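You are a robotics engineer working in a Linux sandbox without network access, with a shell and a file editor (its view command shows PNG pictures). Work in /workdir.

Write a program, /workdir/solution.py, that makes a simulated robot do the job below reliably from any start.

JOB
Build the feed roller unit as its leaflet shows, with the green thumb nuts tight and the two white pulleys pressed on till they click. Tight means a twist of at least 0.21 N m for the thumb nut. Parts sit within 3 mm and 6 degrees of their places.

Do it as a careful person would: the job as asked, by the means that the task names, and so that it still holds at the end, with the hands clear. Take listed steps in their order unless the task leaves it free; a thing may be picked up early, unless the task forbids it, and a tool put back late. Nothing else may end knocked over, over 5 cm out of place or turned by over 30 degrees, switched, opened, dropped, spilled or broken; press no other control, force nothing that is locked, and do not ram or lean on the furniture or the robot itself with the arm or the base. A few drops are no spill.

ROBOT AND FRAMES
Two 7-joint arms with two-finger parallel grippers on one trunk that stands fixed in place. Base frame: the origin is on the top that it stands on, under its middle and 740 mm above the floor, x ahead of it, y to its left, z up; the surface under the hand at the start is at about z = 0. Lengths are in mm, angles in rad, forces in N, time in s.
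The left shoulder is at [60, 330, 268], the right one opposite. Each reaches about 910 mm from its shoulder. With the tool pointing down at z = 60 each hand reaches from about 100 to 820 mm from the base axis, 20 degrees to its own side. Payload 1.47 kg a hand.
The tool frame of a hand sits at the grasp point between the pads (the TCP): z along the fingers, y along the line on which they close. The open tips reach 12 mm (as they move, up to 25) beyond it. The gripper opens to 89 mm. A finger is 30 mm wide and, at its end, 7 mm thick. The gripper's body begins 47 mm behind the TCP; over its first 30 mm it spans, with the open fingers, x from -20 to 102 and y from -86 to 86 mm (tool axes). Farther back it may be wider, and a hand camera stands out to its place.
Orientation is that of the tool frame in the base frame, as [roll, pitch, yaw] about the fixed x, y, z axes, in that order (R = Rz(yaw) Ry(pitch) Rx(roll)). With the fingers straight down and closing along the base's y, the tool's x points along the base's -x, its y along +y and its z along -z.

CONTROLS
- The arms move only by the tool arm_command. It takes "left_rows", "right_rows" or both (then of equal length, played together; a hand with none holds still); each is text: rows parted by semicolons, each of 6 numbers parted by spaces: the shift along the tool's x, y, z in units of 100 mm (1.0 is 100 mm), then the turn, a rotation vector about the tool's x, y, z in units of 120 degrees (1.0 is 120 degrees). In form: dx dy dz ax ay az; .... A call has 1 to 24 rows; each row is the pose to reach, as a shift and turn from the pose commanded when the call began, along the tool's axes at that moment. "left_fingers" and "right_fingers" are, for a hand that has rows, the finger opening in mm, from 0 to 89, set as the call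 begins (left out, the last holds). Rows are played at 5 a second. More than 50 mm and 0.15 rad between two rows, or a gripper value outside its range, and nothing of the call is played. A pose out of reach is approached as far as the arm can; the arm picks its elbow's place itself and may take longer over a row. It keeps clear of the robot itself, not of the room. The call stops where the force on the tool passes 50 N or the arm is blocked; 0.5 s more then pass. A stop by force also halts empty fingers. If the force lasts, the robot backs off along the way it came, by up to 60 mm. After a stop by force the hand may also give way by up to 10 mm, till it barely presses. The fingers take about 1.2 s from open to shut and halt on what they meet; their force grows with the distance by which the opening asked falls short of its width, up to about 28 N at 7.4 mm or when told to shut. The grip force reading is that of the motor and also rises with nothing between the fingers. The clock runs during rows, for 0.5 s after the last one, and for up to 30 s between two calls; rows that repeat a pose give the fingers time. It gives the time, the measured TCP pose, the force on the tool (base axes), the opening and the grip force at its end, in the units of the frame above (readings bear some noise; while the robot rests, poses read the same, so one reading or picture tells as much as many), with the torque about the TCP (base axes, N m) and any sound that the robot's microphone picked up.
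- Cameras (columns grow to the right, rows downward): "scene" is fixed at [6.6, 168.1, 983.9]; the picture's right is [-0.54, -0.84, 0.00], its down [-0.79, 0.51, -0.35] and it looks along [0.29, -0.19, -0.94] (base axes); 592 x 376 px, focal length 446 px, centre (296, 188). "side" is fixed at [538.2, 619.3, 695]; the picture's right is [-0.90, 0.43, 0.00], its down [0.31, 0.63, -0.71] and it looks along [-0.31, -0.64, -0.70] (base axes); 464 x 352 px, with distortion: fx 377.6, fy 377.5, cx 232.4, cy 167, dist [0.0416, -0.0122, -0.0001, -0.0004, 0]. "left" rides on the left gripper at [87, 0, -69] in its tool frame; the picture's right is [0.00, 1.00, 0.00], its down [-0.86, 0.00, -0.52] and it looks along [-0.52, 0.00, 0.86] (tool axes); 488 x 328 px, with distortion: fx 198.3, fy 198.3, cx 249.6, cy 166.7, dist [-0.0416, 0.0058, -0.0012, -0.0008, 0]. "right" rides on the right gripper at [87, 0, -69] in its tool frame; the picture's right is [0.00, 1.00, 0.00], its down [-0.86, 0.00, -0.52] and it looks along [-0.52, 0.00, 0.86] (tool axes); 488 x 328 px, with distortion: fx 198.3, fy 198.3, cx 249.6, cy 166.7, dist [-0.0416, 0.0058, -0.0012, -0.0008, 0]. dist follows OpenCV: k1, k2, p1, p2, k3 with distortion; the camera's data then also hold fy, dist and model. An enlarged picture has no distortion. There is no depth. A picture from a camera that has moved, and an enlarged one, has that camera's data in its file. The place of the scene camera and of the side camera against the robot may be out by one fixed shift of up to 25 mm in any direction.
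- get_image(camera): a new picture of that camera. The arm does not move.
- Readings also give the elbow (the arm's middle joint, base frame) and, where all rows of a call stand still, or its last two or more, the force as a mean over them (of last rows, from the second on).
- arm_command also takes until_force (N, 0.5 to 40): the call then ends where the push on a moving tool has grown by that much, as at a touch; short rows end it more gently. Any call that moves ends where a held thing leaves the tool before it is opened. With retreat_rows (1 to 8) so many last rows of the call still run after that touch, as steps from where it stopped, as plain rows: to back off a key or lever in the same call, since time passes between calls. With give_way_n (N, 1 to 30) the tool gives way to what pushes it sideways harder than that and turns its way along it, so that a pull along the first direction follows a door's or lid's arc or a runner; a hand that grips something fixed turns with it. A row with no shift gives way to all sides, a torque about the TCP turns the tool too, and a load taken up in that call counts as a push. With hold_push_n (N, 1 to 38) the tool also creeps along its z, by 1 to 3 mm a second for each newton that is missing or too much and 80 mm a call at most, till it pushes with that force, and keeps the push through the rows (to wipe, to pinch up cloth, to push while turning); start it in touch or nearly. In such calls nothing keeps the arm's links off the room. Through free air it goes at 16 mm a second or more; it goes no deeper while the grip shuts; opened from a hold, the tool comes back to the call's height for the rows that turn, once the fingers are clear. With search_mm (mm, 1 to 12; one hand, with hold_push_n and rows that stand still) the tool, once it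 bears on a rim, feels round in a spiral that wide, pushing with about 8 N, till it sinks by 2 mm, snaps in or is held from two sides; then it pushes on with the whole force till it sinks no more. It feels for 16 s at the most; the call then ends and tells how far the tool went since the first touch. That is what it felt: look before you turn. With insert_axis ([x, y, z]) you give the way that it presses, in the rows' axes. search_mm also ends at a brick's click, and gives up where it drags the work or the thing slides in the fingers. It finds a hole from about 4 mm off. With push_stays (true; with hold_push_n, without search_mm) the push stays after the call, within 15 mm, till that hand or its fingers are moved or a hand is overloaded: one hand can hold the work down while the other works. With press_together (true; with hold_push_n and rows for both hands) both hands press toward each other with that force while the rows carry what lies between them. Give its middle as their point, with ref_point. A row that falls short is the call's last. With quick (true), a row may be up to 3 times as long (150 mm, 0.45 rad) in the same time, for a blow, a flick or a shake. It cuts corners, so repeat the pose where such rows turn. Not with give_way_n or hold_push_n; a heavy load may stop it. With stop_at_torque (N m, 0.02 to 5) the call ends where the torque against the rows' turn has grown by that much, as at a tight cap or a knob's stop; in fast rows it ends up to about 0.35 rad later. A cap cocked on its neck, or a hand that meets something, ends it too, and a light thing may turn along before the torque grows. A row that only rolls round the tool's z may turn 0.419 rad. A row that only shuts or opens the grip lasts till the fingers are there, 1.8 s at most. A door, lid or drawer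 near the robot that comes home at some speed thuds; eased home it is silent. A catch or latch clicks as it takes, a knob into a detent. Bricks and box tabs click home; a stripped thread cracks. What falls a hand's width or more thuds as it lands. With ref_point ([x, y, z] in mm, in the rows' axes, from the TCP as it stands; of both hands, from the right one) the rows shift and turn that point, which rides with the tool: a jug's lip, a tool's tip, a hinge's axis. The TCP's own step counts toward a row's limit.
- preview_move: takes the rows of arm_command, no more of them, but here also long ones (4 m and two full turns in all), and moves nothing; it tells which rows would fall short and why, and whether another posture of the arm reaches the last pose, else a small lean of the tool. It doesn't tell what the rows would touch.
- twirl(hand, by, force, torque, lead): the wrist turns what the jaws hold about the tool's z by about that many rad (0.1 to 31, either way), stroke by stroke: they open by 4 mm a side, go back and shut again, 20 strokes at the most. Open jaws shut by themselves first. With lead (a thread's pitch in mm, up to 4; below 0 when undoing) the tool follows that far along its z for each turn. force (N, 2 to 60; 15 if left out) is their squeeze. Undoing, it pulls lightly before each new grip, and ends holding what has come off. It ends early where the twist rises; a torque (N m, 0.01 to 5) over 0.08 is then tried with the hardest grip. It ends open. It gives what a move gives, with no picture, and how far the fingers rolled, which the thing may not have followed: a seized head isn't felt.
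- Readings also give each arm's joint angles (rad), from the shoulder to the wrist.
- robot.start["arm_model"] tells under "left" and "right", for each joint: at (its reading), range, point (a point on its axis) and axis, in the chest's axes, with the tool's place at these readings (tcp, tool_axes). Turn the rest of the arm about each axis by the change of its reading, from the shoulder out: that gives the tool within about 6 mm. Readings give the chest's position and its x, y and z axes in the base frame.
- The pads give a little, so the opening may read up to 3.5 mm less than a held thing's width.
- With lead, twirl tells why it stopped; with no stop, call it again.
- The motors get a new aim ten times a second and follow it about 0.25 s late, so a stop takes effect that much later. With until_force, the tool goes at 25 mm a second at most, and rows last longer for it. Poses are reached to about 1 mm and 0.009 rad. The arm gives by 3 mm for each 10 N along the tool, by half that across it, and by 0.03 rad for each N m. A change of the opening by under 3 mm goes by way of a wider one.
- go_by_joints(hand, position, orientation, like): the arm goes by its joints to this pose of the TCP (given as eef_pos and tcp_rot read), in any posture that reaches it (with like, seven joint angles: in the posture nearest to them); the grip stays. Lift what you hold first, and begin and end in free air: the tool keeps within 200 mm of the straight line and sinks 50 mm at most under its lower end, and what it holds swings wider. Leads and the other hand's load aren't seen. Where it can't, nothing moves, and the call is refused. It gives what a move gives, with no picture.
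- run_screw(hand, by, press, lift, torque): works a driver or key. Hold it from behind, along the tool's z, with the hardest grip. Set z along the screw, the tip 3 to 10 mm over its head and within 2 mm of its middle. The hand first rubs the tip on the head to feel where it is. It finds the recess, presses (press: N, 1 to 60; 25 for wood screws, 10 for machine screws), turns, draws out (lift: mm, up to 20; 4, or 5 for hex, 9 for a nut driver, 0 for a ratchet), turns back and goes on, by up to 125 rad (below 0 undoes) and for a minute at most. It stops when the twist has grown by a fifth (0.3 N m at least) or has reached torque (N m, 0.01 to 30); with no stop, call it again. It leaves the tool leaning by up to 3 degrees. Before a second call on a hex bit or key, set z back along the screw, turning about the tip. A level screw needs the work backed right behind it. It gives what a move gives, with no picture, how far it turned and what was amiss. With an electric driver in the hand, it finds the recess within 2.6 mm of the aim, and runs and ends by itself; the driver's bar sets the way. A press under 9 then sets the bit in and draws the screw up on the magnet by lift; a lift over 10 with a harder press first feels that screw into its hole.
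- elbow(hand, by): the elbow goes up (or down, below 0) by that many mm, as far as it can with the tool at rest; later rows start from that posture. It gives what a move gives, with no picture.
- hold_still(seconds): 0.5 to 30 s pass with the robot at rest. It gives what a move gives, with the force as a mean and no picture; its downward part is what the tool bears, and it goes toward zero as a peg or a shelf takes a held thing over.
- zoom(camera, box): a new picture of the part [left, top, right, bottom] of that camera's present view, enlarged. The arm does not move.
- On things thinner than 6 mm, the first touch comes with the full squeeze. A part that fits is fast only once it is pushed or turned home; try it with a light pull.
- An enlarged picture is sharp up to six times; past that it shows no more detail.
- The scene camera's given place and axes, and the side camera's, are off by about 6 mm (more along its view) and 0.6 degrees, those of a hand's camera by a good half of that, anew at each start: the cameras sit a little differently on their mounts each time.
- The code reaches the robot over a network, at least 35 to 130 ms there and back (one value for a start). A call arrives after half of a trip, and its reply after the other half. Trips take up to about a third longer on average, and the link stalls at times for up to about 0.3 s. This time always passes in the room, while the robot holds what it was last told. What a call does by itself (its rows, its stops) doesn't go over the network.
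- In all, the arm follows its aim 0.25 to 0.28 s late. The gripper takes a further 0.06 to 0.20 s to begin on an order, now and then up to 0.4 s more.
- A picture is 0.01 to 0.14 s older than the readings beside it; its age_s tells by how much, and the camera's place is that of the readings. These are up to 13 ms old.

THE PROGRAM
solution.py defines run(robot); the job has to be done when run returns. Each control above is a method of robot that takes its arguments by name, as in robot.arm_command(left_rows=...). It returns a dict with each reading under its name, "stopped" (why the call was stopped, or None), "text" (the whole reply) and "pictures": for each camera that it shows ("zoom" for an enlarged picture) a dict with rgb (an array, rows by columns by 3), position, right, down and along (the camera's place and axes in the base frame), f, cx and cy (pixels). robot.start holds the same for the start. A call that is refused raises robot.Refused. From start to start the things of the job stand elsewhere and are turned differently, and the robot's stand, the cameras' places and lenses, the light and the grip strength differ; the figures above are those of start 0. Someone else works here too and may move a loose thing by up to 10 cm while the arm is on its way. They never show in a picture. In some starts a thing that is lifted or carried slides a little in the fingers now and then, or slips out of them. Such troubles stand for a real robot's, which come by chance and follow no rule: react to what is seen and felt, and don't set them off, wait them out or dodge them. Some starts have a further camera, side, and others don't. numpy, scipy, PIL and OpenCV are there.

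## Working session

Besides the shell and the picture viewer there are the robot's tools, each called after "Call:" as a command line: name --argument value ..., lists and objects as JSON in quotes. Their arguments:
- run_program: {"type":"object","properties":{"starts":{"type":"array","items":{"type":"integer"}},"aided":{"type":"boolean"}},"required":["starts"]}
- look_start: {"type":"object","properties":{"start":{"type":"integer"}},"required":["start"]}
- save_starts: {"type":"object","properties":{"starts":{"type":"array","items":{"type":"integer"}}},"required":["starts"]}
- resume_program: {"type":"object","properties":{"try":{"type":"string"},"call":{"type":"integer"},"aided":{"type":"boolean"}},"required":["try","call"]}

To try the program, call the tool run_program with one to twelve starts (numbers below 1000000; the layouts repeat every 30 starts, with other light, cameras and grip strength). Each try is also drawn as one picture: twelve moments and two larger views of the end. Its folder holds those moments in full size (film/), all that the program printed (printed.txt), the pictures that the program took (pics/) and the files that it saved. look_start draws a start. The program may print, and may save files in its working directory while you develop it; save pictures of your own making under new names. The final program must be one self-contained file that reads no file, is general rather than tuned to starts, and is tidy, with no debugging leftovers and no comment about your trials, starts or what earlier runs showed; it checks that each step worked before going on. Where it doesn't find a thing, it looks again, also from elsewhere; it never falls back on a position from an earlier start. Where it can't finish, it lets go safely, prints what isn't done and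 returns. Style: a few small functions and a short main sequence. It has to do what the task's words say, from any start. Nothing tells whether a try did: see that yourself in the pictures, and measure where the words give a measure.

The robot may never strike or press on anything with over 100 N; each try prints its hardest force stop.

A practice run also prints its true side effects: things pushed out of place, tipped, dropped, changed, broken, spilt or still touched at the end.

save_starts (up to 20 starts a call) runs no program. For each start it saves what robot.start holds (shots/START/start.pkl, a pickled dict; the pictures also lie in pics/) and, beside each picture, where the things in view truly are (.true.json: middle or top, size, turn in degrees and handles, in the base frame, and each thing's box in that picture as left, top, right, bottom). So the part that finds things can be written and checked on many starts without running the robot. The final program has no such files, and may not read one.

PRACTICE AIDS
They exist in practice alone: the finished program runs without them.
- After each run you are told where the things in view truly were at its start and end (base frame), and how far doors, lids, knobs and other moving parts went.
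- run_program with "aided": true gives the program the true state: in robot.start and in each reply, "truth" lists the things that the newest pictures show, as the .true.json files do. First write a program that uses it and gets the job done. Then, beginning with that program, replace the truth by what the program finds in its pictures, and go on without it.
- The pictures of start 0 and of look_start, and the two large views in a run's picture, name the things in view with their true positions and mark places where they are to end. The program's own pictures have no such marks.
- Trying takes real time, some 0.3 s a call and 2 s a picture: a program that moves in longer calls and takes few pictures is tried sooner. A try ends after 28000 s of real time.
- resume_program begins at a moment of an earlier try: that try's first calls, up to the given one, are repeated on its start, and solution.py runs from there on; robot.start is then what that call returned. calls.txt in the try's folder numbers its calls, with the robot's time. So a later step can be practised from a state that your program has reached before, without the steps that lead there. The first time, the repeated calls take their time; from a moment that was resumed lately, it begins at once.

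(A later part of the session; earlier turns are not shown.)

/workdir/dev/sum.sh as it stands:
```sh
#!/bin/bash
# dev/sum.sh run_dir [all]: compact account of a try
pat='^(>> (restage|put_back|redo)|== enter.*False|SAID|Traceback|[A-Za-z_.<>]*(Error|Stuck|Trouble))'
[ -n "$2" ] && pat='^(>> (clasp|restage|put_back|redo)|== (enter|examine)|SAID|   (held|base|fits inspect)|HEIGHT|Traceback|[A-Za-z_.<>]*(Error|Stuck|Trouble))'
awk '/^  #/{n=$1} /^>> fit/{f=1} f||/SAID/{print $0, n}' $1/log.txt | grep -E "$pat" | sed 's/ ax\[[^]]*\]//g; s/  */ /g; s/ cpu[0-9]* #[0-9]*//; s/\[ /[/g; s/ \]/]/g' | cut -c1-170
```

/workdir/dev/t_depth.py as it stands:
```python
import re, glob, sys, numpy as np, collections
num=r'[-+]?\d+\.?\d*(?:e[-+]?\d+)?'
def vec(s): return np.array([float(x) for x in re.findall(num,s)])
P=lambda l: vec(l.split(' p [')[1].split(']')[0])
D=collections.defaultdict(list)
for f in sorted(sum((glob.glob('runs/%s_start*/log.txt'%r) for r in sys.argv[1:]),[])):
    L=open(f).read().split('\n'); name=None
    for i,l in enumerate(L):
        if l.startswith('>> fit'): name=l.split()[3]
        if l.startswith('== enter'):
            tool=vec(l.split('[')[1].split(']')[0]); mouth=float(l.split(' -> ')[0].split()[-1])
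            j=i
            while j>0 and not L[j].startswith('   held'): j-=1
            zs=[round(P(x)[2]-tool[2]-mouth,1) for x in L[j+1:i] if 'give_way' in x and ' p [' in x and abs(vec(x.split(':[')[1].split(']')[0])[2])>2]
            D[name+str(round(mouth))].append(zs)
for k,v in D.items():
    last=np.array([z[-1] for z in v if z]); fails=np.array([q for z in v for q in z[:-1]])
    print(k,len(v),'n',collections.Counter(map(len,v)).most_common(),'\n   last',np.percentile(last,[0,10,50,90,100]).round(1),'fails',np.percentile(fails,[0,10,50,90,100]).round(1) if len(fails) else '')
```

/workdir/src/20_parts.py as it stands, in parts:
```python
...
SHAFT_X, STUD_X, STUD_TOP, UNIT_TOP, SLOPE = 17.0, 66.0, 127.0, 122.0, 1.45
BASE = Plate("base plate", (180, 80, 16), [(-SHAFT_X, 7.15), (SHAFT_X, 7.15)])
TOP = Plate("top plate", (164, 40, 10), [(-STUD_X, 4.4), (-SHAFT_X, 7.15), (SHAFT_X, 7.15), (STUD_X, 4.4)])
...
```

Call:
run_program --starts '[71,43,77,48,49,50,82,53,56,57,58,59]'

```text
start 71: the program ran to its end; ended at 1841 s after 878 calls; force stops 0; side effects: none; picture: runs/030_start71/film.png
truly, at the start (base frame, mm): bronze bush middle [301.0, 378.0, 17.0], turned 103.0 degrees; roller shaft middle [382.0, 252.0, 75.0], turned 90.0 degrees; feed roller middle [150.0, 368.0, 11.0], turned -65.0 degrees; feed roller middle [406.0, 126.0, 11.0], turned -88.0 degrees; short sleeve middle [435.0, 215.0, 15.0], turned -177.0 degrees; long pillar middle [382.0, 364.0, 52.0], turned 90.0 degrees; bronze bush middle [443.0, 305.0, 9.0], turned -96.0 degrees; bronze bush middle [338.0, -177.0, 17.0], turned -45.0 degrees; roller shaft middle [405.0, -49.0, 75.0], turned 86.0 degrees; feed roller middle [107.0, 247.0, 11.0],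 turned 15.0 degrees; feed roller middle [150.0, 58.0, 11.0], turned -96.0 degrees; short sleeve middle [312.0, -99.0, 23.0], turned -90.0 degrees; long pillar middle [398.0, -161.0, 52.0], turned 86.0 degrees; bronze bush middle [127.0, 131.0, 9.0], turned -163.0 degrees; top plate middle [355.0, 111.0, 5.0], turned -90.0 degrees; thumb nut middle [229.0, 452.0, 8.0], turned -163.0 degrees
truly, at the end (base frame, mm): bronze bush middle [261.0, 94.0, 16.0], turned -14.0 degrees; roller shaft middle [262.0, 93.0, 73.0], turned 21.0 degrees; feed roller middle [262.0, 128.0, 88.0], turned 27.0 degrees; feed roller middle [261.0, 93.0, 36.0], turned -176.0 degrees; short sleeve middle [261.0, 93.0, 62.0], turned -7.0 degrees; long pillar middle [262.0, 45.0, 60.0], turned -73.0 degrees; bronze bush middle [262.0, 93.0, 114.0], turned 162.0 degrees; bronze bush middle [262.0, 127.0, 16.0], turned 20.0 degrees; roller shaft middle [262.0, 128.0, 73.0], turned 16.0 degrees; feed roller middle [261.0, 93.0, 88.0], turned 9.0 degrees; feed roller middle [262.0, 128.0, 36.0], turned -174.0 degrees; short sleeve middle [262.0, 128.0, 62.0], turned 155.0 degrees; long pillar middle [262.0, 176.0, 60.0], turned -19.0 degrees; bronze bush middle [262.0, 128.0, 114.0], turned 133.0 degrees; top plate middle [262.0, 110.0, 109.0], turned -90.0 degrees; thumb nut middle [262.0, 176.0, 122.0], turned -118.0 degrees
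the feed roller is not where it was
the thumb nut slipped out of the fingers
done 19 calls 878 clock 1840.7 real 2101 cpu 286

start 43: the program ran to its end; ended at 1949 s after 890 calls; force stops 0; side effects: none; picture: runs/030_start43/film.png
truly, at the start (base frame, mm): bronze bush middle [443.0, 529.0, 9.0], turned 69.0 degrees; roller shaft middle [382.0, 652.0, 75.0], turned 90.0 degrees; feed roller middle [92.0, 782.0, 11.0], turned -95.0 degrees; feed roller middle [231.0, 753.0, 19.0], turned -93.0 degrees; short sleeve middle [442.0, 727.0, 15.0], turned -107.0 degrees; long pillar middle [382.0, 764.0, 52.0], turned 90.0 degrees; bronze bush middle [338.0, 840.0, 9.0], turned 56.0 degrees; bronze bush middle [147.0, 571.0, 9.0], turned 80.0 degrees; roller shaft middle [356.0, 362.0, 75.0], turned 85.0 degrees; feed roller middle [299.0, 298.0, 19.0], turned 53.0 degrees; feed roller middle [196.0, 161.0, 11.0], turned -49.0 degrees; short sleeve middle [171.0, 457.0, 15.0], turned 100.0 degrees; long pillar middle [346.0, 250.0, 52.0], turned 85.0 degrees; bronze bush middle [385.0, 300.0, 11.0], turned -94.0 degrees; top plate middle [392.0, 535.0, 5.0], turned -90.0 degrees; thumb nut middle [123.0, 632.0, 8.0], turned 147.0 degrees
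truly, at the end (base frame, mm): bronze bush middle [260.0, 493.0, 16.0], turned 174.0 degrees; roller shaft middle [261.0, 527.0, 73.0], turned 72.0 degrees; feed roller middle [261.0, 527.0, 88.0], turned -172.0 degrees; feed roller middle [261.0, 527.0, 36.0], turned -164.0 degrees; short sleeve middle [261.0, 527.0, 62.0], turned 172.0 degrees; long pillar middle [261.0, 576.0, 60.0], turned 167.0 degrees; bronze bush middle [261.0, 527.0, 16.0], turned -117.0 degrees; bronze bush middle [261.0, 527.0, 114.0], turned 74.0 degrees; roller shaft middle [261.0, 493.0, 73.0], turned 55.0 degrees; feed roller middle [260.0, 493.0, 36.0], turned 10.0 degrees; feed roller middle [260.0, 493.0, 88.0], turned -9.0 degrees; short sleeve middle [260.0, 493.0, 62.0], turned -167.0 degrees; long pillar middle [260.0, 444.0, 60.0], turned 150.0 degrees; bronze bush middle [261.0, 493.0, 114.0], turned 64.0 degrees; top plate middle [261.0, 510.0, 109.0], turned -90.0 degrees; thumb nut middle [261.0, 576.0, 122.0], turned 116.0 degrees
the bronze bush is not in the fingers
done 19 calls 890 clock 1949.3 real 2295 cpu 338

start 77: the program ran to its end; ended at 1672 s after 753 calls; force stops 0; side effects: none; picture: runs/030_start77/film.png
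truly, at the start (base frame, mm): bronze bush middle [53.0, 639.0, 9.0], turned 100.0 degrees; roller shaft middle [382.0, 552.0, 75.0], turned 90.0 degrees; feed roller middle [179.0, 746.0, 11.0], turned 151.0 degrees; feed roller middle [118.0, 581.0, 11.0], turned -161.0 degrees; short sleeve middle [430.0, 421.0, 15.0], turned -37.0 degrees; long pillar middle [382.0, 664.0, 52.0], turned 90.0 degrees; bronze bush middle [112.0, 525.0, 9.0], turned 29.0 degrees; bronze bush middle [212.0, 115.0, 9.0], turned 5.0 degrees; roller shaft middle [361.0, 280.0, 75.0], turned 91.0 degrees; feed roller middle [335.0, 341.0, 11.0], turned -111.0 degrees; feed roller middle [403.0, 106.0, 11.0], turned 91.0 degrees; short sleeve middle [71.0, 433.0, 15.0], turned -79.0 degrees; long pillar middle [364.0, 168.0, 52.0], turned 91.0 degrees; bronze bush middle [439.0, 344.0, 9.0], turned -26.0 degrees; top plate middle [382.0, 410.0, 5.0], turned -90.0 degrees; thumb nut middle [178.0, 418.0, 8.0], turned -55.0 degrees
truly, at the end (base frame, mm): bronze bush middle [261.0, 427.0, 16.0], turned 9.0 degrees; roller shaft middle [261.0, 427.0, 73.0], turned -72.0 degrees; feed roller middle [260.0, 393.0, 36.0], turned 39.0 degrees; feed roller middle [261.0, 427.0, 88.0], turned -132.0 degrees; short sleeve middle [261.0, 427.0, 62.0], turned 8.0 degrees; long pillar middle [260.0, 344.0, 60.0], turned -133.0 degrees; bronze bush middle [261.0, 393.0, 114.0], turned 35.0 degrees; bronze bush middle [260.0, 393.0, 16.0], turned -1.0 degrees; roller shaft middle [260.0, 393.0, 73.0], turned -84.0 degrees; feed roller middle [260.0, 393.0, 88.0], turned -19.0 degrees; feed roller middle [261.0, 427.0, 36.0], turned -82.0 degrees; short sleeve middle [260.0, 393.0, 62.0],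 turned -100.0 degrees; long pillar middle [261.0, 476.0, 60.0], turned -143.0 degrees; bronze bush middle [261.0, 427.0, 114.0], turned 147.0 degrees; top plate middle [261.0, 410.0, 109.0], turned -91.0 degrees; thumb nut middle [260.0, 344.0, 122.0], turned -33.0 degrees
done 19 calls 753 clock 1672.3 real 1912 cpu 216

start 48: the program ran to its end; ended at 1675 s after 745 calls; force stops 0; side effects: none; picture: runs/030_start48/film.png
truly, at the start (base frame, mm): bronze bush middle [133.0, -126.0, 9.0], turned 33.0 degrees; roller shaft middle [396.0, -159.0, 75.0], turned 80.0 degrees; feed roller middle [417.0, -105.0, 19.0], turned 80.0 degrees; feed roller middle [293.0, 71.0, 11.0], turned 34.0 degrees; short sleeve middle [337.0, -154.0, 23.0], turned -63.0 degrees; long pillar middle [415.0, -48.0, 52.0], turned 80.0 degrees; bronze bush middle [271.0, -23.0, 17.0], turned 76.0 degrees; bronze bush middle [434.0, -441.0, 9.0], turned -21.0 degrees; roller shaft middle [382.0, -432.0, 75.0], turned 90.0 degrees; feed roller middle [351.0, -258.0, 11.0], turned 57.0 degrees; feed roller middle [385.0, -602.0, 11.0], turned 137.0 degrees; short sleeve middle [56.0, -573.0, 15.0], turned 142.0 degrees; long pillar middle [382.0, -544.0, 52.0], turned 90.0 degrees; bronze bush middle [223.0, -615.0, 9.0], turned -58.0 degrees; top plate middle [414.0, -311.0, 5.0], turned -108.0 degrees; thumb nut middle [264.0, -81.0, 16.0], turned 106.0 degrees
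truly, at the end (base frame, mm): bronze bush middle [262.0, -306.0, 114.0], turned 123.0 degrees; roller shaft middle [261.0, -273.0, 73.0], turned 151.0 degrees; feed roller middle [261.0, -273.0, 36.0], turned -116.0 degrees; feed roller middle [261.0, -307.0, 36.0], turned 49.0 degrees; short sleeve middle [261.0, -273.0, 62.0], turned -6.0 degrees; long pillar middle [261.0, -224.0, 60.0], turned 85.0 degrees; bronze bush middle [261.0, -273.0, 16.0], turned 116.0 degrees; bronze bush middle [262.0, -272.0, 114.0], turned -115.0 degrees; roller shaft middle [261.0, -307.0, 73.0], turned -121.0 degrees; feed roller middle [261.0, -273.0, 88.0], turned 123.0 degrees; feed roller middle [261.0, -306.0, 88.0], turned 155.0 degrees; short sleeve middle [261.0, -307.0, 62.0], turned 85.0 degrees; long pillar middle [261.0, -356.0, 60.0], turned 180.0 degrees; bronze bush middle [261.0, -307.0, 16.0], turned -161.0 degrees; top plate middle [261.0, -290.0, 109.0], turned 90.0 degrees; thumb nut middle [262.0, -224.0, 122.0], turned 50.0 degrees
the pulley cannot be put down as planned
done 19 calls 745 clock 1674.7 real 1890 cpu 211

start 49: the program ran to its end; ended at 1784 s after 835 calls; force stops 0; side effects: none; picture: runs/030_start49/film.png
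truly, at the start (base frame, mm): bronze bush middle [141.0, -258.0, 9.0], turned 163.0 degrees; roller shaft middle [391.0, -30.0, 75.0], turned 95.0 degrees; feed roller middle [432.0, -117.0, 11.0], turned -21.0 degrees; feed roller middle [102.0, 40.0, 11.0], turned 130.0 degrees; short sleeve middle [291.0, 86.0, 23.0], turned -10.0 degrees; long pillar middle [382.0, 82.0, 52.0], turned 95.0 degrees; bronze bush middle [137.0, -204.0, 9.0], turned -22.0 degrees; bronze bush middle [122.0, -431.0, 9.0], turned -79.0 degrees; roller shaft middle [395.0, -344.0, 75.0], turned 98.0 degrees; feed roller middle [410.0, -399.0, 19.0], turned -26.0 degrees; feed roller middle [80.0, -483.0, 11.0], turned -162.0 degrees; short sleeve middle [333.0, -160.0, 15.0], turned 4.0 degrees; long pillar middle [412.0, -455.0, 52.0], turned 98.0 degrees; bronze bush middle [433.0, -227.0, 9.0], turned 180.0 degrees; top plate middle [382.0, -190.0, 5.0], turned -90.0 degrees; thumb nut middle [133.0, -78.0, 8.0], turned 105.0 degrees
truly, at the end (base frame, mm): bronze bush middle [262.0, -173.0, 114.0], turned -121.0 degrees; roller shaft middle [262.0, -207.0, 73.0], turned 124.0 degrees; feed roller middle [261.0, -173.0, 88.0], turned 70.0 degrees; feed roller middle [262.0, -207.0, 36.0], turned 27.0 degrees; short sleeve middle [261.0, -173.0, 62.0], turned 71.0 degrees; long pillar middle [262.0, -256.0, 60.0], turned 41.0 degrees; bronze bush middle [262.0, -207.0, 16.0], turned -136.0 degrees; bronze bush middle [262.0, -207.0, 114.0], turned 74.0 degrees; roller shaft middle [261.0, -173.0, 73.0], turned 93.0 degrees; feed roller middle [261.0, -173.0, 36.0], turned -12.0 degrees; feed roller middle [262.0, -208.0, 88.0], turned -46.0 degrees; short sleeve middle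 [262.0, -208.0, 62.0], turned -50.0 degrees; long pillar middle [262.0, -124.0, 60.0], turned 140.0 degrees; bronze bush middle [261.0, -173.0, 16.0], turned 138.0 degrees; top plate middle [262.0, -190.0, 109.0], turned -90.0 degrees; thumb nut middle [261.0, -256.0, 122.0], turned -152.0 degrees
the pulley is not in the fingers
done 19 calls 835 clock 1784.3 real 2059 cpu 267

start 50: the program ran to its end; ended at 1545 s after 717 calls; force stops 0; side effects: none; picture: runs/030_start50/film.png
truly, at the start (base frame, mm): bronze bush middle [182.0, 169.0, 17.0], turned 96.0 degrees; roller shaft middle [286.0, 68.0, 75.0], turned 71.0 degrees; feed roller middle [287.0, 196.0, 19.0], turned 133.0 degrees; feed roller middle [440.0, -111.0, 11.0], turned -136.0 degrees; short sleeve middle [77.0, -72.0, 15.0], turned 58.0 degrees; long pillar middle [323.0, 173.0, 52.0], turned 71.0 degrees; bronze bush middle [387.0, 190.0, 9.0], turned -128.0 degrees; bronze bush middle [217.0, -413.0, 9.0], turned -18.0 degrees; roller shaft middle [382.0, -237.0, 75.0], turned 88.0 degrees; feed roller middle [144.0, -90.0, 11.0], turned -40.0 degrees; feed roller middle [120.0, -149.0, 11.0], turned 80.0 degrees; short sleeve middle [379.0, -286.0, 23.0], turned 134.0 degrees; long pillar middle [378.0, -349.0, 52.0], turned 88.0 degrees; bronze bush middle [343.0, -59.0, 9.0], turned 144.0 degrees; top plate middle [382.0, -90.0, 5.0], turned -90.0 degrees; thumb nut middle [392.0, 57.0, 8.0], turned -134.0 degrees
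truly, at the end (base frame, mm): bronze bush middle [261.0, -73.0, 16.0], turned -113.0 degrees; roller shaft middle [261.0, -107.0, 73.0], turned 162.0 degrees; feed roller middle [261.0, -73.0, 36.0], turned 72.0 degrees; feed roller middle [261.0, -73.0, 88.0], turned 147.0 degrees; short sleeve middle [261.0, -107.0, 62.0], turned -177.0 degrees; long pillar middle [261.0, -24.0, 60.0], turned -31.0 degrees; bronze bush middle [261.0, -107.0, 16.0], turned 129.0 degrees; bronze bush middle [262.0, -107.0, 114.0], turned 9.0 degrees; roller shaft middle [261.0, -73.0, 73.0], turned -159.0 degrees; feed roller middle [261.0, -107.0, 36.0], turned 27.0 degrees; feed roller middle [261.0, -107.0, 88.0], turned -58.0 degrees; short sleeve middle [261.0, -73.0, 62.0], turned 154.0 degrees; long pillar middle [261.0, -156.0, 60.0], turned 178.0 degrees; bronze bush middle [261.0, -73.0, 114.0], turned -135.0 degrees; top plate middle [261.0, -90.0, 109.0], turned -90.0 degrees; thumb nut middle [261.0, -24.0, 122.0], turned -65.0 degrees
done 19 calls 717 clock 1545.0 real 1811 cpu 214

start 82: the program ran to its end; ended at 1724 s after 771 calls; force stops 0; side effects: none; picture: runs/030_start82/film.png
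truly, at the start (base frame, mm): bronze bush middle [179.0, 35.0, 9.0], turned -169.0 degrees; roller shaft middle [381.0, 152.0, 75.0], turned 90.0 degrees; feed roller middle [157.0, 86.0, 11.0], turned -95.0 degrees; feed roller middle [491.0, 357.0, 11.0], turned 85.0 degrees; short sleeve middle [112.0, 22.0, 15.0], turned 147.0 degrees; long pillar middle [381.0, 264.0, 52.0], turned 90.0 degrees; bronze bush middle [343.0, 334.0, 9.0], turned 175.0 degrees; bronze bush middle [120.0, -52.0, 9.0], turned -144.0 degrees; roller shaft middle [382.0, -132.0, 75.0], turned 90.0 degrees; feed roller middle [446.0, -281.0, 11.0], turned -63.0 degrees; feed roller middle [89.0, -153.0, 11.0], turned -18.0 degrees; short sleeve middle [184.0, -305.0, 15.0], turned -159.0 degrees; long pillar middle [382.0, -244.0, 52.0], turned 90.0 degrees; bronze bush middle [263.0, -135.0, 17.0], turned 26.0 degrees; top plate middle [69.0, 141.0, 5.0], turned 115.0 degrees; thumb nut middle [417.0, 15.0, 8.0], turned 71.0 degrees
truly, at the end (base frame, mm): bronze bush middle [262.0, 27.0, 114.0], turned 102.0 degrees; roller shaft middle [262.0, -7.0, 73.0], turned 11.0 degrees; feed roller middle [262.0, -7.0, 36.0], turned -135.0 degrees; feed roller middle [261.0, 27.0, 88.0], turned -53.0 degrees; short sleeve middle [262.0, 27.0, 62.0], turned -135.0 degrees; long pillar middle [261.0, 76.0, 60.0], turned -36.0 degrees; bronze bush middle [262.0, -7.0, 114.0], turned 121.0 degrees; bronze bush middle [261.0, -7.0, 16.0], turned -175.0 degrees; roller shaft middle [262.0, 27.0, 73.0], turned 41.0 degrees; feed roller middle [262.0, 27.0, 36.0], turned 15.0 degrees; feed roller middle [262.0, -7.0, 88.0], turned -73.0 degrees; short sleeve middle [262.0, -7.0, 62.0], turned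 -67.0 degrees; long pillar middle [261.0, -56.0, 60.0], turned -24.0 degrees; bronze bush middle [261.0, 27.0, 16.0], turned 34.0 degrees; top plate middle [262.0, 10.0, 109.0], turned -90.0 degrees; thumb nut middle [261.0, -56.0, 122.0], turned 62.0 degrees
done 19 calls 771 clock 1723.5 real 1986 cpu 212

start 53: the program ran to its end; ended at 1862 s after 876 calls; force stops 0; side effects: none; picture: runs/030_start53/film.png
truly, at the start (base frame, mm): bronze bush middle [435.0, 525.0, 9.0], turned -91.0 degrees; roller shaft middle [382.0, 552.0, 75.0], turned 90.0 degrees; feed roller middle [344.0, 473.0, 11.0], turned -124.0 degrees; feed roller middle [261.0, 676.0, 19.0], turned -10.0 degrees; short sleeve middle [8.0, 492.0, 15.0], turned 165.0 degrees; long pillar middle [382.0, 664.0, 52.0], turned 90.0 degrees; bronze bush middle [64.0, 542.0, 9.0], turned -3.0 degrees; bronze bush middle [167.0, 468.0, 9.0], turned -26.0 degrees; roller shaft middle [382.0, 268.0, 75.0], turned 90.0 degrees; feed roller middle [-6.0, 226.0, 11.0], turned -74.0 degrees; feed roller middle [425.0, 249.0, 11.0], turned -175.0 degrees; short sleeve middle [92.0, 448.0, 15.0], turned 47.0 degrees; long pillar middle [382.0, 156.0, 52.0], turned 90.0 degrees; bronze bush middle [518.0, 151.0, 9.0], turned -93.0 degrees; top plate middle [415.0, 385.0, 5.0], turned -84.0 degrees; thumb nut middle [345.0, 406.0, 8.0], turned 150.0 degrees
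truly, at the end (base frame, mm): bronze bush middle [261.0, 427.0, 114.0], turned 176.0 degrees; roller shaft middle [260.0, 394.0, 73.0], turned 59.0 degrees; feed roller middle [260.0, 393.0, 36.0], turned 143.0 degrees; feed roller middle [261.0, 427.0, 36.0], turned 7.0 degrees; short sleeve middle [261.0, 427.0, 62.0], turned -120.0 degrees; long pillar middle [260.0, 344.0, 60.0], turned 107.0 degrees; bronze bush middle [260.0, 393.0, 16.0], turned 106.0 degrees; bronze bush middle [261.0, 394.0, 114.0], turned 155.0 degrees; roller shaft middle [261.0, 427.0, 73.0], turned -74.0 degrees; feed roller middle [260.0, 394.0, 88.0], turned -166.0 degrees; feed roller middle [261.0, 427.0, 88.0], turned -48.0 degrees; short sleeve middle [260.0, 394.0, 62.0], turned -105.0 degrees; long pillar middle [262.0, 476.0, 60.0], turned -98.0 degrees; bronze bush middle [261.0, 427.0, 16.0], turned 128.0 degrees; top plate middle [261.0, 411.0, 109.0], turned -91.0 degrees; thumb nut middle [261.0, 476.0, 122.0], turned 178.0 degrees
the bronze bush is not in the fingers
done 19 calls 876 clock 1861.8 real 2076 cpu 270

start 56: the program ran to its end; ended at 3519 s after 1326 calls; force stops 0; side effects: none; picture: runs/030_start56/film.png
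truly, at the start (base frame, mm): bronze bush middle [499.0, 210.0, 9.0], turned 160.0 degrees; roller shaft middle [331.0, 102.0, 75.0], turned 90.0 degrees; feed roller middle [116.0, -26.0, 11.0], turned -39.0 degrees; feed roller middle [-13.0, 151.0, 11.0], turned 16.0 degrees; short sleeve middle [306.0, 278.0, 15.0], turned -142.0 degrees; long pillar middle [331.0, 214.0, 52.0], turned 90.0 degrees; bronze bush middle [195.0, 306.0, 9.0], turned 104.0 degrees; bronze bush middle [392.0, -97.0, 9.0], turned -106.0 degrees; roller shaft middle [332.0, -182.0, 75.0], turned 90.0 degrees; feed roller middle [277.0, -261.0, 19.0], turned 137.0 degrees; feed roller middle [183.0, -322.0, 16.0], turned 54.0 degrees; short sleeve middle [4.0, -232.0, 15.0], turned 26.0 degrees; long pillar middle [332.0, -294.0, 52.0], turned 90.0 degrees; bronze bush middle [458.0, -351.0, 9.0], turned 35.0 degrees; top plate middle [332.0, -40.0, 5.0], turned -90.0 degrees; thumb nut middle [287.0, 39.0, 8.0], turned -24.0 degrees
truly, at the end (base frame, mm): bronze bush middle [499.0, 210.0, 9.0], turned 160.0 degrees; roller shaft middle [331.0, 102.0, 75.0], turned 90.0 degrees; feed roller middle [116.0, -26.0, 11.0], turned -39.0 degrees; feed roller middle [-13.0, 151.0, 11.0], turned 16.0 degrees; short sleeve middle [306.0, 278.0, 15.0], turned -142.0 degrees; long pillar middle [331.0, 214.0, 52.0], turned 90.0 degrees; bronze bush middle [440.0, -219.0, 9.0], turned -67.0 degrees; bronze bush middle [392.0, -97.0, 9.0], turned -106.0 degrees; roller shaft middle [332.0, -182.0, 75.0], turned 90.0 degrees; feed roller middle [277.0, -261.0, 19.0], turned 137.0 degrees; feed roller middle [183.0, -322.0, 16.0], turned 54.0 degrees; short sleeve middle [4.0, -232.0, 15.0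], turned 26.0 degrees; long pillar middle [332.0, -294.0, 52.0], turned 90.0 degrees; bronze bush middle [211.0, -23.0, 16.0], turned -103.0 degrees; top plate middle [332.0, -40.0, 5.0], turned -90.0 degrees; thumb nut middle [287.0, 39.0, 8.0], turned -24.0 degrees
the fingers cannot get down to the bronze bush
RuntimeError: time cap
done 1 calls 1327 clock 3518.7 real 4001 cpu 1688

start 57: the program ran to its end; ended at 2046 s after 950 calls; force stops 0; side effects: none; picture: runs/030_start57/film.png
truly, at the start (base frame, mm): bronze bush middle [553.0, 26.0, 9.0], turned 158.0 degrees; roller shaft middle [382.0, -48.0, 75.0], turned 90.0 degrees; feed roller middle [170.0, -287.0, 11.0], turned -177.0 degrees; feed roller middle [438.0, -73.0, 11.0], turned 6.0 degrees; short sleeve middle [116.0, 117.0, 15.0], turned 80.0 degrees; long pillar middle [381.0, 64.0, 52.0], turned 90.0 degrees; bronze bush middle [141.0, -11.0, 9.0], turned -119.0 degrees; bronze bush middle [326.0, -351.0, 17.0], turned -62.0 degrees; roller shaft middle [410.0, -349.0, 75.0], turned 93.0 degrees; feed roller middle [114.0, -430.0, 11.0], turned 152.0 degrees; feed roller middle [442.0, -137.0, 11.0], turned -177.0 degrees; short sleeve middle [350.0, -151.0, 25.0], turned -130.0 degrees; long pillar middle [415.0, -460.0, 52.0], turned 93.0 degrees; bronze bush middle [247.0, -408.0, 17.0], turned 134.0 degrees; top plate middle [367.0, -187.0, 5.0], turned -81.0 degrees; thumb nut middle [346.0, 127.0, 8.0], turned -88.0 degrees
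truly, at the end (base frame, mm): bronze bush middle [262.0, -207.0, 114.0], turned -139.0 degrees; roller shaft middle [262.0, -207.0, 73.0], turned 154.0 degrees; feed roller middle [262.0, -207.0, 88.0], turned -63.0 degrees; feed roller middle [261.0, -173.0, 36.0], turned 63.0 degrees; short sleeve middle [261.0, -207.0, 62.0], turned -61.0 degrees; long pillar middle [261.0, -124.0, 60.0], turned -48.0 degrees; bronze bush middle [261.0, -173.0, 16.0], turned 63.0 degrees; roller shaft middle [261.0, -173.0, 73.0], turned 135.0 degrees; feed roller middle [262.0, -173.0, 88.0], turned 157.0 degrees; feed roller middle [261.0, -207.0, 36.0], turned -37.0 degrees; short sleeve middle [261.0, -173.0, 62.0], turned 32.0 degrees; long pillar middle [262.0, -256.0, 60.0], turned 135.0 degrees; bronze bush middle [262.0, -173.0, 114.0], turned -162.0 degrees; top plate middle [262.0, -190.0, 109.0], turned -90.0 degrees; thumb nut middle [262.0, -124.0, 122.0], turned -166.0 degrees; toothed pulley middle [262.0, -173.0, 131.0], turned -179.0 degrees
the thumb nut is not in the fingers
done 19 calls 950 clock 2045.6 real 2414 cpu 260

start 58: the program ran to its end; ended at 1890 s after 866 calls; force stops 0; side effects: none; picture: runs/030_start58/film.png
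truly, at the start (base frame, mm): bronze bush middle [343.0, 264.0, 9.0], turned -35.0 degrees; roller shaft middle [381.0, 52.0, 75.0], turned 90.0 degrees; feed roller middle [151.0, 262.0, 11.0], turned -109.0 degrees; feed roller middle [452.0, 158.0, 11.0], turned -168.0 degrees; short sleeve middle [205.0, 233.0, 15.0], turned -43.0 degrees; long pillar middle [381.0, 164.0, 52.0], turned 90.0 degrees; bronze bush middle [527.0, 166.0, 9.0], turned -133.0 degrees; bronze bush middle [262.0, -308.0, 17.0], turned 25.0 degrees; roller shaft middle [366.0, -230.0, 75.0], turned 88.0 degrees; feed roller middle [134.0, -5.0, 11.0], turned -52.0 degrees; feed roller middle [183.0, -66.0, 11.0], turned -57.0 degrees; short sleeve middle [490.0, -402.0, 15.0], turned 52.0 degrees; long pillar middle [362.0, -342.0, 52.0], turned 88.0 degrees; bronze bush middle [172.0, -295.0, 17.0], turned -144.0 degrees; top plate middle [358.0, -95.0, 5.0], turned -94.0 degrees; thumb nut middle [143.0, 205.0, 8.0], turned -49.0 degrees
truly, at the end (base frame, mm): bronze bush middle [262.0, -73.0, 16.0], turned -175.0 degrees; roller shaft middle [262.0, -107.0, 73.0], turned 61.0 degrees; feed roller middle [262.0, -107.0, 88.0], turned -165.0 degrees; feed roller middle [262.0, -73.0, 88.0], turned 162.0 degrees; short sleeve middle [262.0, -107.0, 62.0], turned 94.0 degrees; long pillar middle [261.0, -24.0, 60.0], turned 60.0 degrees; bronze bush middle [262.0, -107.0, 114.0], turned 16.0 degrees; bronze bush middle [262.0, -107.0, 16.0], turned -75.0 degrees; roller shaft middle [262.0, -73.0, 73.0], turned 23.0 degrees; feed roller middle [262.0, -73.0, 36.0], turned 159.0 degrees; feed roller middle [262.0, -107.0, 36.0], turned 34.0 degrees; short sleeve middle [262.0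, -73.0, 62.0], turned -144.0 degrees; long pillar middle [262.0, -156.0, 60.0], turned -122.0 degrees; bronze bush middle [262.0, -73.0, 114.0], turned -74.0 degrees; top plate middle [261.0, -90.0, 109.0], turned -90.0 degrees; thumb nut middle [261.0, -24.0, 122.0], turned 86.0 degrees
done 19 calls 866 clock 1890.2 real 2435 cpu 426

start 59: the program ran to its end; ended at 2150 s after 935 calls; force stops 0; side effects: none; picture: runs/030_start59/film.png
truly, at the start (base frame, mm): bronze bush middle [69.0, 138.0, 9.0], turned 4.0 degrees; roller shaft middle [374.0, 244.0, 75.0], turned 90.0 degrees; feed roller middle [261.0, 310.0, 19.0], turned 162.0 degrees; feed roller middle [168.0, 449.0, 11.0], turned -175.0 degrees; short sleeve middle [190.0, 130.0, 15.0], turned -51.0 degrees; long pillar middle [374.0, 356.0, 52.0], turned 90.0 degrees; bronze bush middle [260.0, 373.0, 17.0], turned -50.0 degrees; bronze bush middle [301.0, -109.0, 17.0], turned 138.0 degrees; roller shaft middle [374.0, -55.0, 75.0], turned 79.0 degrees; feed roller middle [197.0, -23.0, 19.0], turned -15.0 degrees; feed roller middle [427.0, 144.0, 11.0], turned -7.0 degrees; short sleeve middle [49.0, 93.0, 15.0], turned 7.0 degrees; long pillar middle [352.0, -165.0, 52.0], turned 79.0 degrees; bronze bush middle [438.0, -139.0, 9.0], turned 6.0 degrees; top plate middle [345.0, 125.0, 5.0], turned -90.0 degrees; thumb nut middle [423.0, 421.0, 8.0], turned -12.0 degrees
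truly, at the end (base frame, mm): bronze bush middle [260.0, 93.0, 114.0], turned -10.0 degrees; roller shaft middle [260.0, 93.0, 73.0], turned -84.0 degrees; feed roller middle [260.0, 128.0, 88.0], turned -98.0 degrees; feed roller middle [260.0, 94.0, 88.0], turned -7.0 degrees; short sleeve middle [260.0, 94.0, 62.0], turned -105.0 degrees; long pillar middle [259.0, 44.0, 60.0], turned 36.0 degrees; bronze bush middle [260.0, 128.0, 114.0], turned 100.0 degrees; bronze bush middle [260.0, 128.0, 16.0], turned 12.0 degrees; roller shaft middle [260.0, 128.0, 73.0], turned 0.0 degrees; feed roller middle [260.0, 128.0, 36.0], turned 156.0 degrees; feed roller middle [259.0, 94.0, 36.0], turned -85.0 degrees; short sleeve middle [260.0, 128.0, 62.0], turned 37.0 degrees; long pillar middle [260.0, 177.0, 60.0], turned 48.0 degrees; bronze bush middle [260.0, 94.0, 16.0], turned 47.0 degrees; top plate middle [260.0, 110.0, 109.0], turned 90.0 degrees; thumb nut middle [259.0, 45.0, 122.0], turned -116.0 degrees
the bronze bush is not on the unit
done 19 calls 935 clock 2149.9 real 2514 cpu 363
```

```bash
cd /workdir; for s in 59 77 53 43 82; do echo == $s; grep "   base plate\|^>> fit\|== calibrate" runs/030_start$s/log.txt | awk '/>> fit/{printf "%s ", $4} /base plate/{print}' | sed 's/base plate//; s/  */ /g; s/t0\/[-0-9]*//' | awk '{printf "%s; ", $0} END{print ""}' ; done; python3 dev/t_depth.py 030
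```

```text
== 59
bush [261. 111.7 6.5]  s0.63 shift 0.4; bush [261.1 111.6 6.5]  s0.61 shift 0.2; shaft [261. 111.7 6.5]  s0.61 shift 0.3; shaft [261.3 111.6 6.5]  s0.60 shift 0.3; roller [261. 111.5 6.5]  s0.56 shift 0.1; roller [260.9 110. 7.6]  s0.63 shift 0.1; sleeve [261. 110.2 7.6]  s0.62 shift 0.3; sleeve [261. 110.2 7.6]  s0.58 shift 0.3; roller [260.8 110.1 7.6]  s0.54 shift 0.3; roller roller [261.2 111.8 6.5]  s0.55 shift 0.4; pillar [261.1 111.3 6.5]  s0.59 shift 0.2; pillar [261.2 111.5 6.5]  s0.54 shift 0.2; plate [261.2 111.4 6.5]  s0.32 shift 0.0; nut [260.7 112.4 6.5]  s0.34 shift 0.0; nut [263.3 112.5 6.5]  s0.37 shift 2.6;  [263.3 112.5 6.5]  s0.32 shift 0.0;  [263.4 112.4 6.5]  s0.30 shift 0.0; bush [259.5 110.9 7.6]  s0.39 shift 4.1;  [259.2 110.7 7.6]  s0.42 shift 0.5;  [259.3 110.7 7.6]  s0.42 shift 0.5; bush [259.6 112.1 6.5]  s0.38 shift 0.8; bush bush bush [259.4 110.7 7.6]  s0.40 shift 0.3; 17.00 [259.5 110.5 7.6]  s0.46 shift 0.6; -17.00 [257.5 112.3 6.5]  s0.43 shift 2.2; 
== 77
bush [261.8 408.4 6.7]  s0.74 shift 0.3; bush [261.7 408.6 6.7]  s0.72 shift 0.1; shaft [261.6 408.5 6.7]  s0.61 shift 0.2; shaft [261.7 408.6 6.7]  s0.69 shift 0.2; roller [261.8 408.5 6.7]  s0.62 shift 0.3; roller [261.7 408.6 6.7]  s0.66 shift 0.2; sleeve [261.7 408.7 6.7]  s0.66 shift 0.1; sleeve sleeve [261.7 408.5 6.7]  s0.61 shift 0.2; roller [261.6 408.9 6.7]  s0.56 shift 0.3; roller [261.7 408.5 6.7]  s0.57 shift 0.2; pillar [261.7 408.6 6.7]  s0.57 shift 0.1; pillar [261.9 408.7 6.7]  s0.62 shift 0.4; plate [261.6 408.6 6.7]  s0.41 shift 0.3; nut [261.7 408.7 6.7]  s0.44 shift 0.4; nut nut [261. 408.7 6.7]  s0.53 shift 1.3; bush [260.9 408.7 6.7]  s0.50 shift 0.2; bush [260.9 408.8 6.7]  s0.43 shift 0.2; 17.00 [260.8 408.6 6.7]  s0.41 shift 0.3; -17.00 [260.9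 408.6 6.7]  s0.48 shift 0.2; 
== 53
bush [262.5 409.4 6.7]  s0.74 shift 0.1; bush bush [262.4 409.5 6.7]  s0.55 shift 0.3; shaft [262.6 409.7 6.7]  s0.63 shift 0.2; shaft [262.5 409.6 6.7]  s0.44 shift 0.1; roller [262.4 409.4 6.7]  s0.62 shift 0.3; roller [262.6 409.6 6.7]  s0.62 shift 0.1; sleeve sleeve [262.6 409.4 6.7]  s0.58 shift 0.1; sleeve sleeve [262.7 409.5 6.7]  s0.66 shift 0.1; roller [262.4 409.3 6.7]  s0.59 shift 0.3; roller roller [262.3 409.6 6.7]  s0.55 shift 0.4; pillar [262.5 409.5 6.7]  s0.47 shift 0.1; pillar [262.6 409.4 6.7]  s0.56 shift 0.1; plate [262.3 409.7 6.7]  s0.48 shift 0.4; nut [262.6 409.7 6.7]  s0.39 shift 0.2; nut nut [261.4 409.9 6.7]  s0.44 shift 2.4; bush [261.5 409.9 6.7]  s0.49 shift 0.3; bush bush [261.4 409.9 6.7]  s0.43 shift 0.1; 17.00 [261.8 409.7 6.7]  s0.37 shift 0.6; -17.00 [261.5 409.7 6.7]  s0.43 shift 0.4; 
== 43
bush [260.7 509. 6.6]  s0.75 shift 0.4; bush bush [260.2 509. 6.6]  s0.48 shift 0.3; shaft [260.5 509.1 6.6]  s0.65 shift 0.2; shaft [260.4 509. 6.6]  s0.55 shift 0.2; roller [260.3 509.1 6.6]  s0.66 shift 0.2; roller [260.4 509. 6.6]  s0.64 shift 0.1; sleeve [260.4 508.9 6.6]  s0.61 shift 0.1; sleeve sleeve [260.5 509.1 6.6]  s0.60 shift 0.3; roller [260.5 509.2 6.6]  s0.61 shift 0.3; roller [260.5 509.1 6.6]  s0.62 shift 0.2; pillar [260.6 509.1 6.6]  s0.54 shift 0.3; pillar [260.4 509.1 6.6]  s0.57 shift 0.2; plate [260.7 509.1 6.6]  s0.46 shift 0.5; nut [260.8 508.9 6.6]  s0.41 shift 0.5; nut nut [259.7 508.8 6.6]  s0.46 shift 1.8; bush [259.7 508.9 6.6]  s0.46 shift 0.1; bush bush bush [259.6 508.8 6.6]  s0.43 shift 0.1; 17.00 17.00 [259.9 508.6 6.6]  s0.47 shift 0.3; -17.00 -17.00 [259.7 508.7 6.6]  s0.46 shift 0.1; 
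== 82
bush [260.1 10. 6.8]  s0.66 shift 0.3; bush [260.2 9.7 6.8]  s0.64 shift 0.2; shaft [260.3 9.4 6.8]  s0.57 shift 0.4; shaft [260.1 9.5 6.8]  s0.50 shift 0.5; roller [262.6 9.7 7.7]  s0.57 shift 0.1; roller [262.5 9.7 7.7]  s0.55 shift 0.2; sleeve [262.6 9.9 7.7]  s0.49 shift 0.2; sleeve sleeve [262.7 9.7 7.7]  s0.63 shift 0.1; roller [260.2 10.1 6.8]  s0.55 shift 0.4; roller [260.3 9.7 6.8]  s0.49 shift 0.2; pillar [260.2 10. 6.8]  s0.51 shift 0.2; pillar [260.2 9.9 6.8]  s0.53 shift 0.2; plate [262.6 9. 7.7]  s0.43 shift 0.8; nut [262.7 9.5 7.7]  s0.47 shift 0.3; nut [262.4 9.9 7.7]  s0.43 shift 0.4; bush [262.5 9.7 7.7]  s0.44 shift 0.3; bush [260.3 9.5 6.8]  s0.46 shift 0.3; 17.00 [260.3 10. 6.8]  s0.44 shift 0.3; -17.00 [262.5 9.6 7.7]  s0.42 shift 0.3; 
bush10 23 n [(1, 11), (2, 9), (3, 2), (8, 1)] 
   last [-9.9 -9.3 -8.5 -6.7 -6. ] fails [-8.2 -5.2 -2.  -0.1  3.5]
shaft17 22 n [(1, 17), (2, 2), (25, 1), (16, 1), (5, 1)] 
   last [-13.7 -10.6  -9.1  -8.6  -8.3] fails [-5.2 -4.9 -2.3 -2.1 -1.9]
roller113 22 n [(1, 22)] 
   last [-9.9 -9.5 -9.1 -8.6 -8.4] fails 
sleeve91 22 n [(1, 22)] 
   last [-9.7 -9.5 -9.  -8.7 -8.5] fails 
roller61 22 n [(1, 22)] 
   last [-9.8 -9.6 -9.  -8.7 -8.7] fails 
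pillar111 22 n [(1, 22)] 
   last [-9.7 -9.6 -9.  -8.6 -8. ] fails 
plate23 11 n [(1, 9), (2, 2)] 
   last [-9.5 -9.4 -9.  -8.6 -7.3] fails [-3.2 -2.9 -1.8 -0.7 -0.4]
nut13 23 n [(1, 18), (2, 3), (30, 1), (17, 1)] 
   last [-6.2 -5.5 -4.7 -3.5  4. ] fails [-3.2  3.8  4.   4.2  4.3]
bush34 23 n [(1, 22), (18, 1)] 
   last [-9.8 -9.6 -9.  -8.6 -8.5] fails [-1.1 -0.8 -0.6 -0.6 -0.5]
17.0014 11 n [(1, 10), (2, 1)] 
   last [-9.8 -9.6 -9.3 -8.6 -7.2] fails [-0.8 -0.8 -0.8 -0.8 -0.8]
-17.0014 11 n [(1, 9), (9, 1), (2, 1)] 
   last [-9.9 -9.6 -8.9 -8.3 -7.8] fails [-1.7  0.9  1.6  1.7  1.7]
```

```bash
cd /workdir; dev/sum.sh runs/030_start56 all | head -40; grep -n "== examine\|>> search" runs/030_start56/log.txt | sed 's/  */ /g' | cut -c1-150 | sed -n '20,75p'
```

```text
>> clasp bush [457.2 -351.2 8.9] t0/110 s0.86 grip 2.9 right pitch 0 tool [457.2 -351.2 35.9] tilt 0 yaw 96 held [0. 0. 27.] #636
 held [-0.33 0. 25.87] -> [0.55 1.1 0.] [-0. -0.02 -0.] #648
== enter right [211.5 -22. 41.3] 9.50 -> True #652
 base plate [210.8 -39.9 7.6] t0/0 s0.72 shift 0.2 #661
 fits inspect bush [210.4 -22.8 14.9] t1/44 s0.82 #661
HEIGHT bronze bush [-0.51 0.09 -0.45] #661
>> restage bush [195.5 308. 8.2] t0/168 s0.83 #661
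>> clasp bush [195.5 308. 8.2] t0/168 s0.83 grip 3.2 left pitch 20 tool [201.1 306.8 34.6] tilt 20 yaw -12 held [3.6 0. 26.7] #661
 held [3.71 0. 27.22] -> [-0.23 1.77 0.] [-0. 0.01 0.] #675
== examine bush [440. -218.2 9.2] t0/-180 s1.00 -> bush [439.1 -219.6 8.9] t0/-103 s0.85 #687
== examine bush [202.8 -24.8 13.2] t0/0 s0.36 -> bush [210.7 -23. 15.5] t0/5 s0.95 #695
== examine bush [560.5 -149.9 15.] t90/-165 s0.38 -> None #714
== examine bush [530.3 -168.9 13.2] t180/0 s0.33 -> None #760
== examine bush [517.3 -243.3 15.] t90/-165 s0.41 -> None #777
== examine bush [554.7 -219.3 13.2] t0/0 s0.36 -> None #798
== examine bush [556.7 -186.6 13.2] t0/0 s0.35 -> None #816
== examine bush [305.7 -415.4 15.] t90/180 s0.23 -> None #853
== examine bush [363.3 -411.8 15.] t90/0 s0.25 -> None #861
== examine bush [388.5 -414.8 13.2] t0/0 s0.18 -> None #869
== examine bush [343.1 -299.3 15.] t90/165 s0.22 -> None #877
== examine bush [240.5 -367.4 15.] t90/120 s0.18 -> None #885
== examine bush [346.1 230.8 15.] t90/-75 s0.17 -> None #895
== examine bush [557. -191.1 13.2] t0/0 s0.31 -> None #915
== examine bush [555.1 -223. 13.2] t0/0 s0.36 -> None #935
== examine bush [565.4 -143.4 15.] t90/-165 s0.24 -> None #981
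== examine bush [517.7 -197.9 15.] t90/180 s0.23 -> None #998
== examine bush [306.9 -391.4 15.] t90/180 s0.27 -> None #1008
== examine bush [247.5 -449.7 15.] t90/90 s0.21 -> None #1016
== examine bush [345.5 -266. 15.] t90/0 s0.18 -> None #1028
== examine bush [388.9 -423.2 13.2] t180/0 s0.17 -> None #1038
== examine bush [365.6 -422.8 13.2] t0/0 s0.16 -> None #1046
== examine bush [588. -148.1 13.2] t0/0 s0.21 -> None #1063
>> clasp bush [439.1 -219.6 8.9] t0/-103 s0.85 grip 3.3 right pitch 0 tool [439.1 -219.6 35.9] tilt 0 yaw -96 held [0. 0. 27.] #1063
SAID the fingers cannot get down to the bronze bush #1070
== examine bush [439.1 -219.6 8.9] t0/-103 s0.85 -> bush [439.1 -219.5 9.8] t0/172 s0.88 #1080
== examine bush [203.1 -26.6 13.2] t0/0 s0.31 -> bush [210.5 -22.9 16.6] t0/9 s0.90 #1088
== examine bush [560.7 -150.6 15.] t90/-165 s0.40 -> None #1107
== examine bush [555.6 -186.1 13.2] t0/0 s0.17 -> None #1151
== examine bush [547.3 -288.1 13.2] t0/0 s0.31 -> None #1170
== examine bush [555.8 -185.7 13.2] t0/0 s0.32 -> None #1189
354:== examine bush [ 492.5 -171.5 15. ] t90/0 s0.15 -> None cpu68 #294
373:== examine bush [ 571.2 -196.4 15. ] t90/15 s0.25 -> None cpu62 #311
382:== examine roller [-11.6 152. 15. ] t0/0 s0.80 -> roller [-14. 151.1 10.8] t0/-63 s0.91 cpu1 #318
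391:== examine bush [195.5 306.7 13.2] t0/0 s0.62 -> bush [195.5 308. 8.2] t0/168 s0.83 cpu1 #325
399:== examine sleeve [307.3 280.1 19. ] t0/0 s0.74 -> sleeve [306.7 280. 13.5] t0/-135 s0.91 cpu1 #331
400:>> search None
488:== examine bush [ 575. -240.6 13.2] t0/0 s0.54 -> None cpu28 #399
532:== examine bush [ 518.1 -166.6 13.3] t180/0 s0.26 -> None cpu24 #435
552:== examine bush [ 540. -221.2 15. ] t90/-90 s0.22 -> None cpu22 #453
565:== examine bush [ 343.4 -298.9 15. ] t90/165 s0.21 -> None cpu24 #464
575:== examine bush [ 363.2 -414.3 13.2] t0/0 s0.17 -> None cpu23 #472
585:== examine bush [ 388.9 -413.8 13.2] t180/0 s0.17 -> None cpu22 #480
615:== examine bush [ 556.9 -191.5 13.2] t0/0 s0.30 -> None cpu22 #505
637:== examine bush [ 555.2 -223.5 13.2] t0/0 s0.36 -> None cpu26 #525
668:== examine bush [ 558.7 -148.7 15. ] t90/-165 s0.35 -> None cpu26 #551
714:== examine bush [ 592.4 -149.2 15. ] t90/150 s0.26 -> None cpu23 #589
733:== examine bush [ 517.5 -198.4 15. ] t90/180 s0.20 -> None cpu23 #606
747:== examine bush [ 345.6 -271.5 15. ] t90/0 s0.17 -> None cpu22 #618
759:== examine bush [ 306.7 -398.6 15. ] t90/180 s0.20 -> None cpu22 #628
769:== examine bush [ 388.6 -423. 13.2] t180/0 s0.15 -> None cpu23 #636
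834:>> search bush [ 440. -218.2 9.2] t0/-180 s1.00
845:== examine bush [ 440. -218.2 9.2] t0/-180 s1.00 -> bush [ 439.1 -219.6 8.9] t0/-103 s0.85 cpu1 #687
856:== examine bush [202.8 -24.8 13.2] t0/0 s0.36 -> bush [210.7 -23. 15.5] t0/5 s0.95 cpu1 #695
878:== examine bush [ 560.5 -149.9 15. ] t90/-165 s0.38 -> None cpu22 #714
937:== examine bush [ 530.3 -168.9 13.2] t180/0 s0.33 -> None cpu20 #760
956:== examine bush [ 517.3 -243.3 15. ] t90/-165 s0.41 -> None cpu21 #777
980:== examine bush [ 554.7 -219.3 13.2] t0/0 s0.36 -> None cpu21 #798
1000:== examine bush [ 556.7 -186.6 13.2] t0/0 s0.35 -> None cpu20 #816
1049:== examine bush [ 305.7 -415.4 15. ] t90/180 s0.23 -> None cpu21 #853
1059:== examine bush [ 363.3 -411.8 15. ] t90/0 s0.25 -> None cpu21 #861
1069:== examine bush [ 388.5 -414.8 13.2] t0/0 s0.18 -> None cpu21 #869
1079:== examine bush [ 343.1 -299.3 15. ] t90/165 s0.22 -> None cpu20 #877
1089:== examine bush [ 240.5 -367.4 15. ] t90/120 s0.18 -> None cpu20 #885
1101:== examine bush [346.1 230.8 15. ] t90/-75 s0.17 -> None cpu20 #895
1124:== examine bush [ 557. -191.1 13.2] t0/0 s0.31 -> None cpu19 #915
1146:== examine bush [ 555.1 -223. 13.2] t0/0 s0.36 -> None cpu21 #935
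1205:== examine bush [ 565.4 -143.4 15. ] t90/-165 s0.24 -> None cpu2 #981
1224:== examine bush [ 517.7 -197.9 15. ] t90/180 s0.23 -> None cpu20 #998
1236:== examine bush [ 306.9 -391.4 15. ] t90/180 s0.27 -> None cpu20 #1008
1246:== examine bush [ 247.5 -449.7 15. ] t90/90 s0.21 -> None cpu19 #1016
1260:== examine bush [ 345.5 -266. 15. ] t90/0 s0.18 -> None cpu19 #1028
1272:== examine bush [ 388.9 -423.2 13.2] t180/0 s0.17 -> None cpu22 #1038
1282:== examine bush [ 365.6 -422.8 13.2] t0/0 s0.16 -> None cpu23 #1046
1301:== examine bush [ 588. -148.1 13.2] t0/0 s0.21 -> None cpu2 #1063
1321:>> search bush [ 439.1 -219.6 8.9] t0/-103 s0.85
1331:== examine bush [ 439.1 -219.6 8.9] t0/-103 s0.85 -> bush [ 439.1 -219.5 9.8] t0/172 s0.88 cpu1 #1080
1342:== examine bush [203.1 -26.6 13.2] t0/0 s0.31 -> bush [210.5 -22.9 16.6] t0/9 s0.90 cpu1 #1088
1364:== examine bush [ 560.7 -150.6 15. ] t90/-165 s0.40 -> None cpu24 #1107
1420:== examine bush [ 555.6 -186.1 13.2] t0/0 s0.17 -> None cpu23 #1151
1442:== examine bush [ 547.3 -288.1 13.2] t0/0 s0.31 -> None cpu27 #1170
1464:== examine bush [ 555.8 -185.7 13.2] t0/0 s0.32 -> None cpu23 #1189
1486:== examine bush [ 554.9 -217.9 13.2] t0/0 s0.32 -> None cpu26 #1209
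1542:== examine bush [ 531.9 -170.1 13.2] t180/0 s0.25 -> None cpu29 #1253
1555:== examine bush [ 363.3 -414.6 15. ] t90/0 s0.25 -> None cpu29 #1264
1565:== examine bush [ 308.3 -417.7 15. ] t90/-165 s0.23 -> None cpu20 #1272
1575:== examine bush [ 240.1 -367.5 15. ] t90/120 s0.17 -> None cpu21 #1280
```

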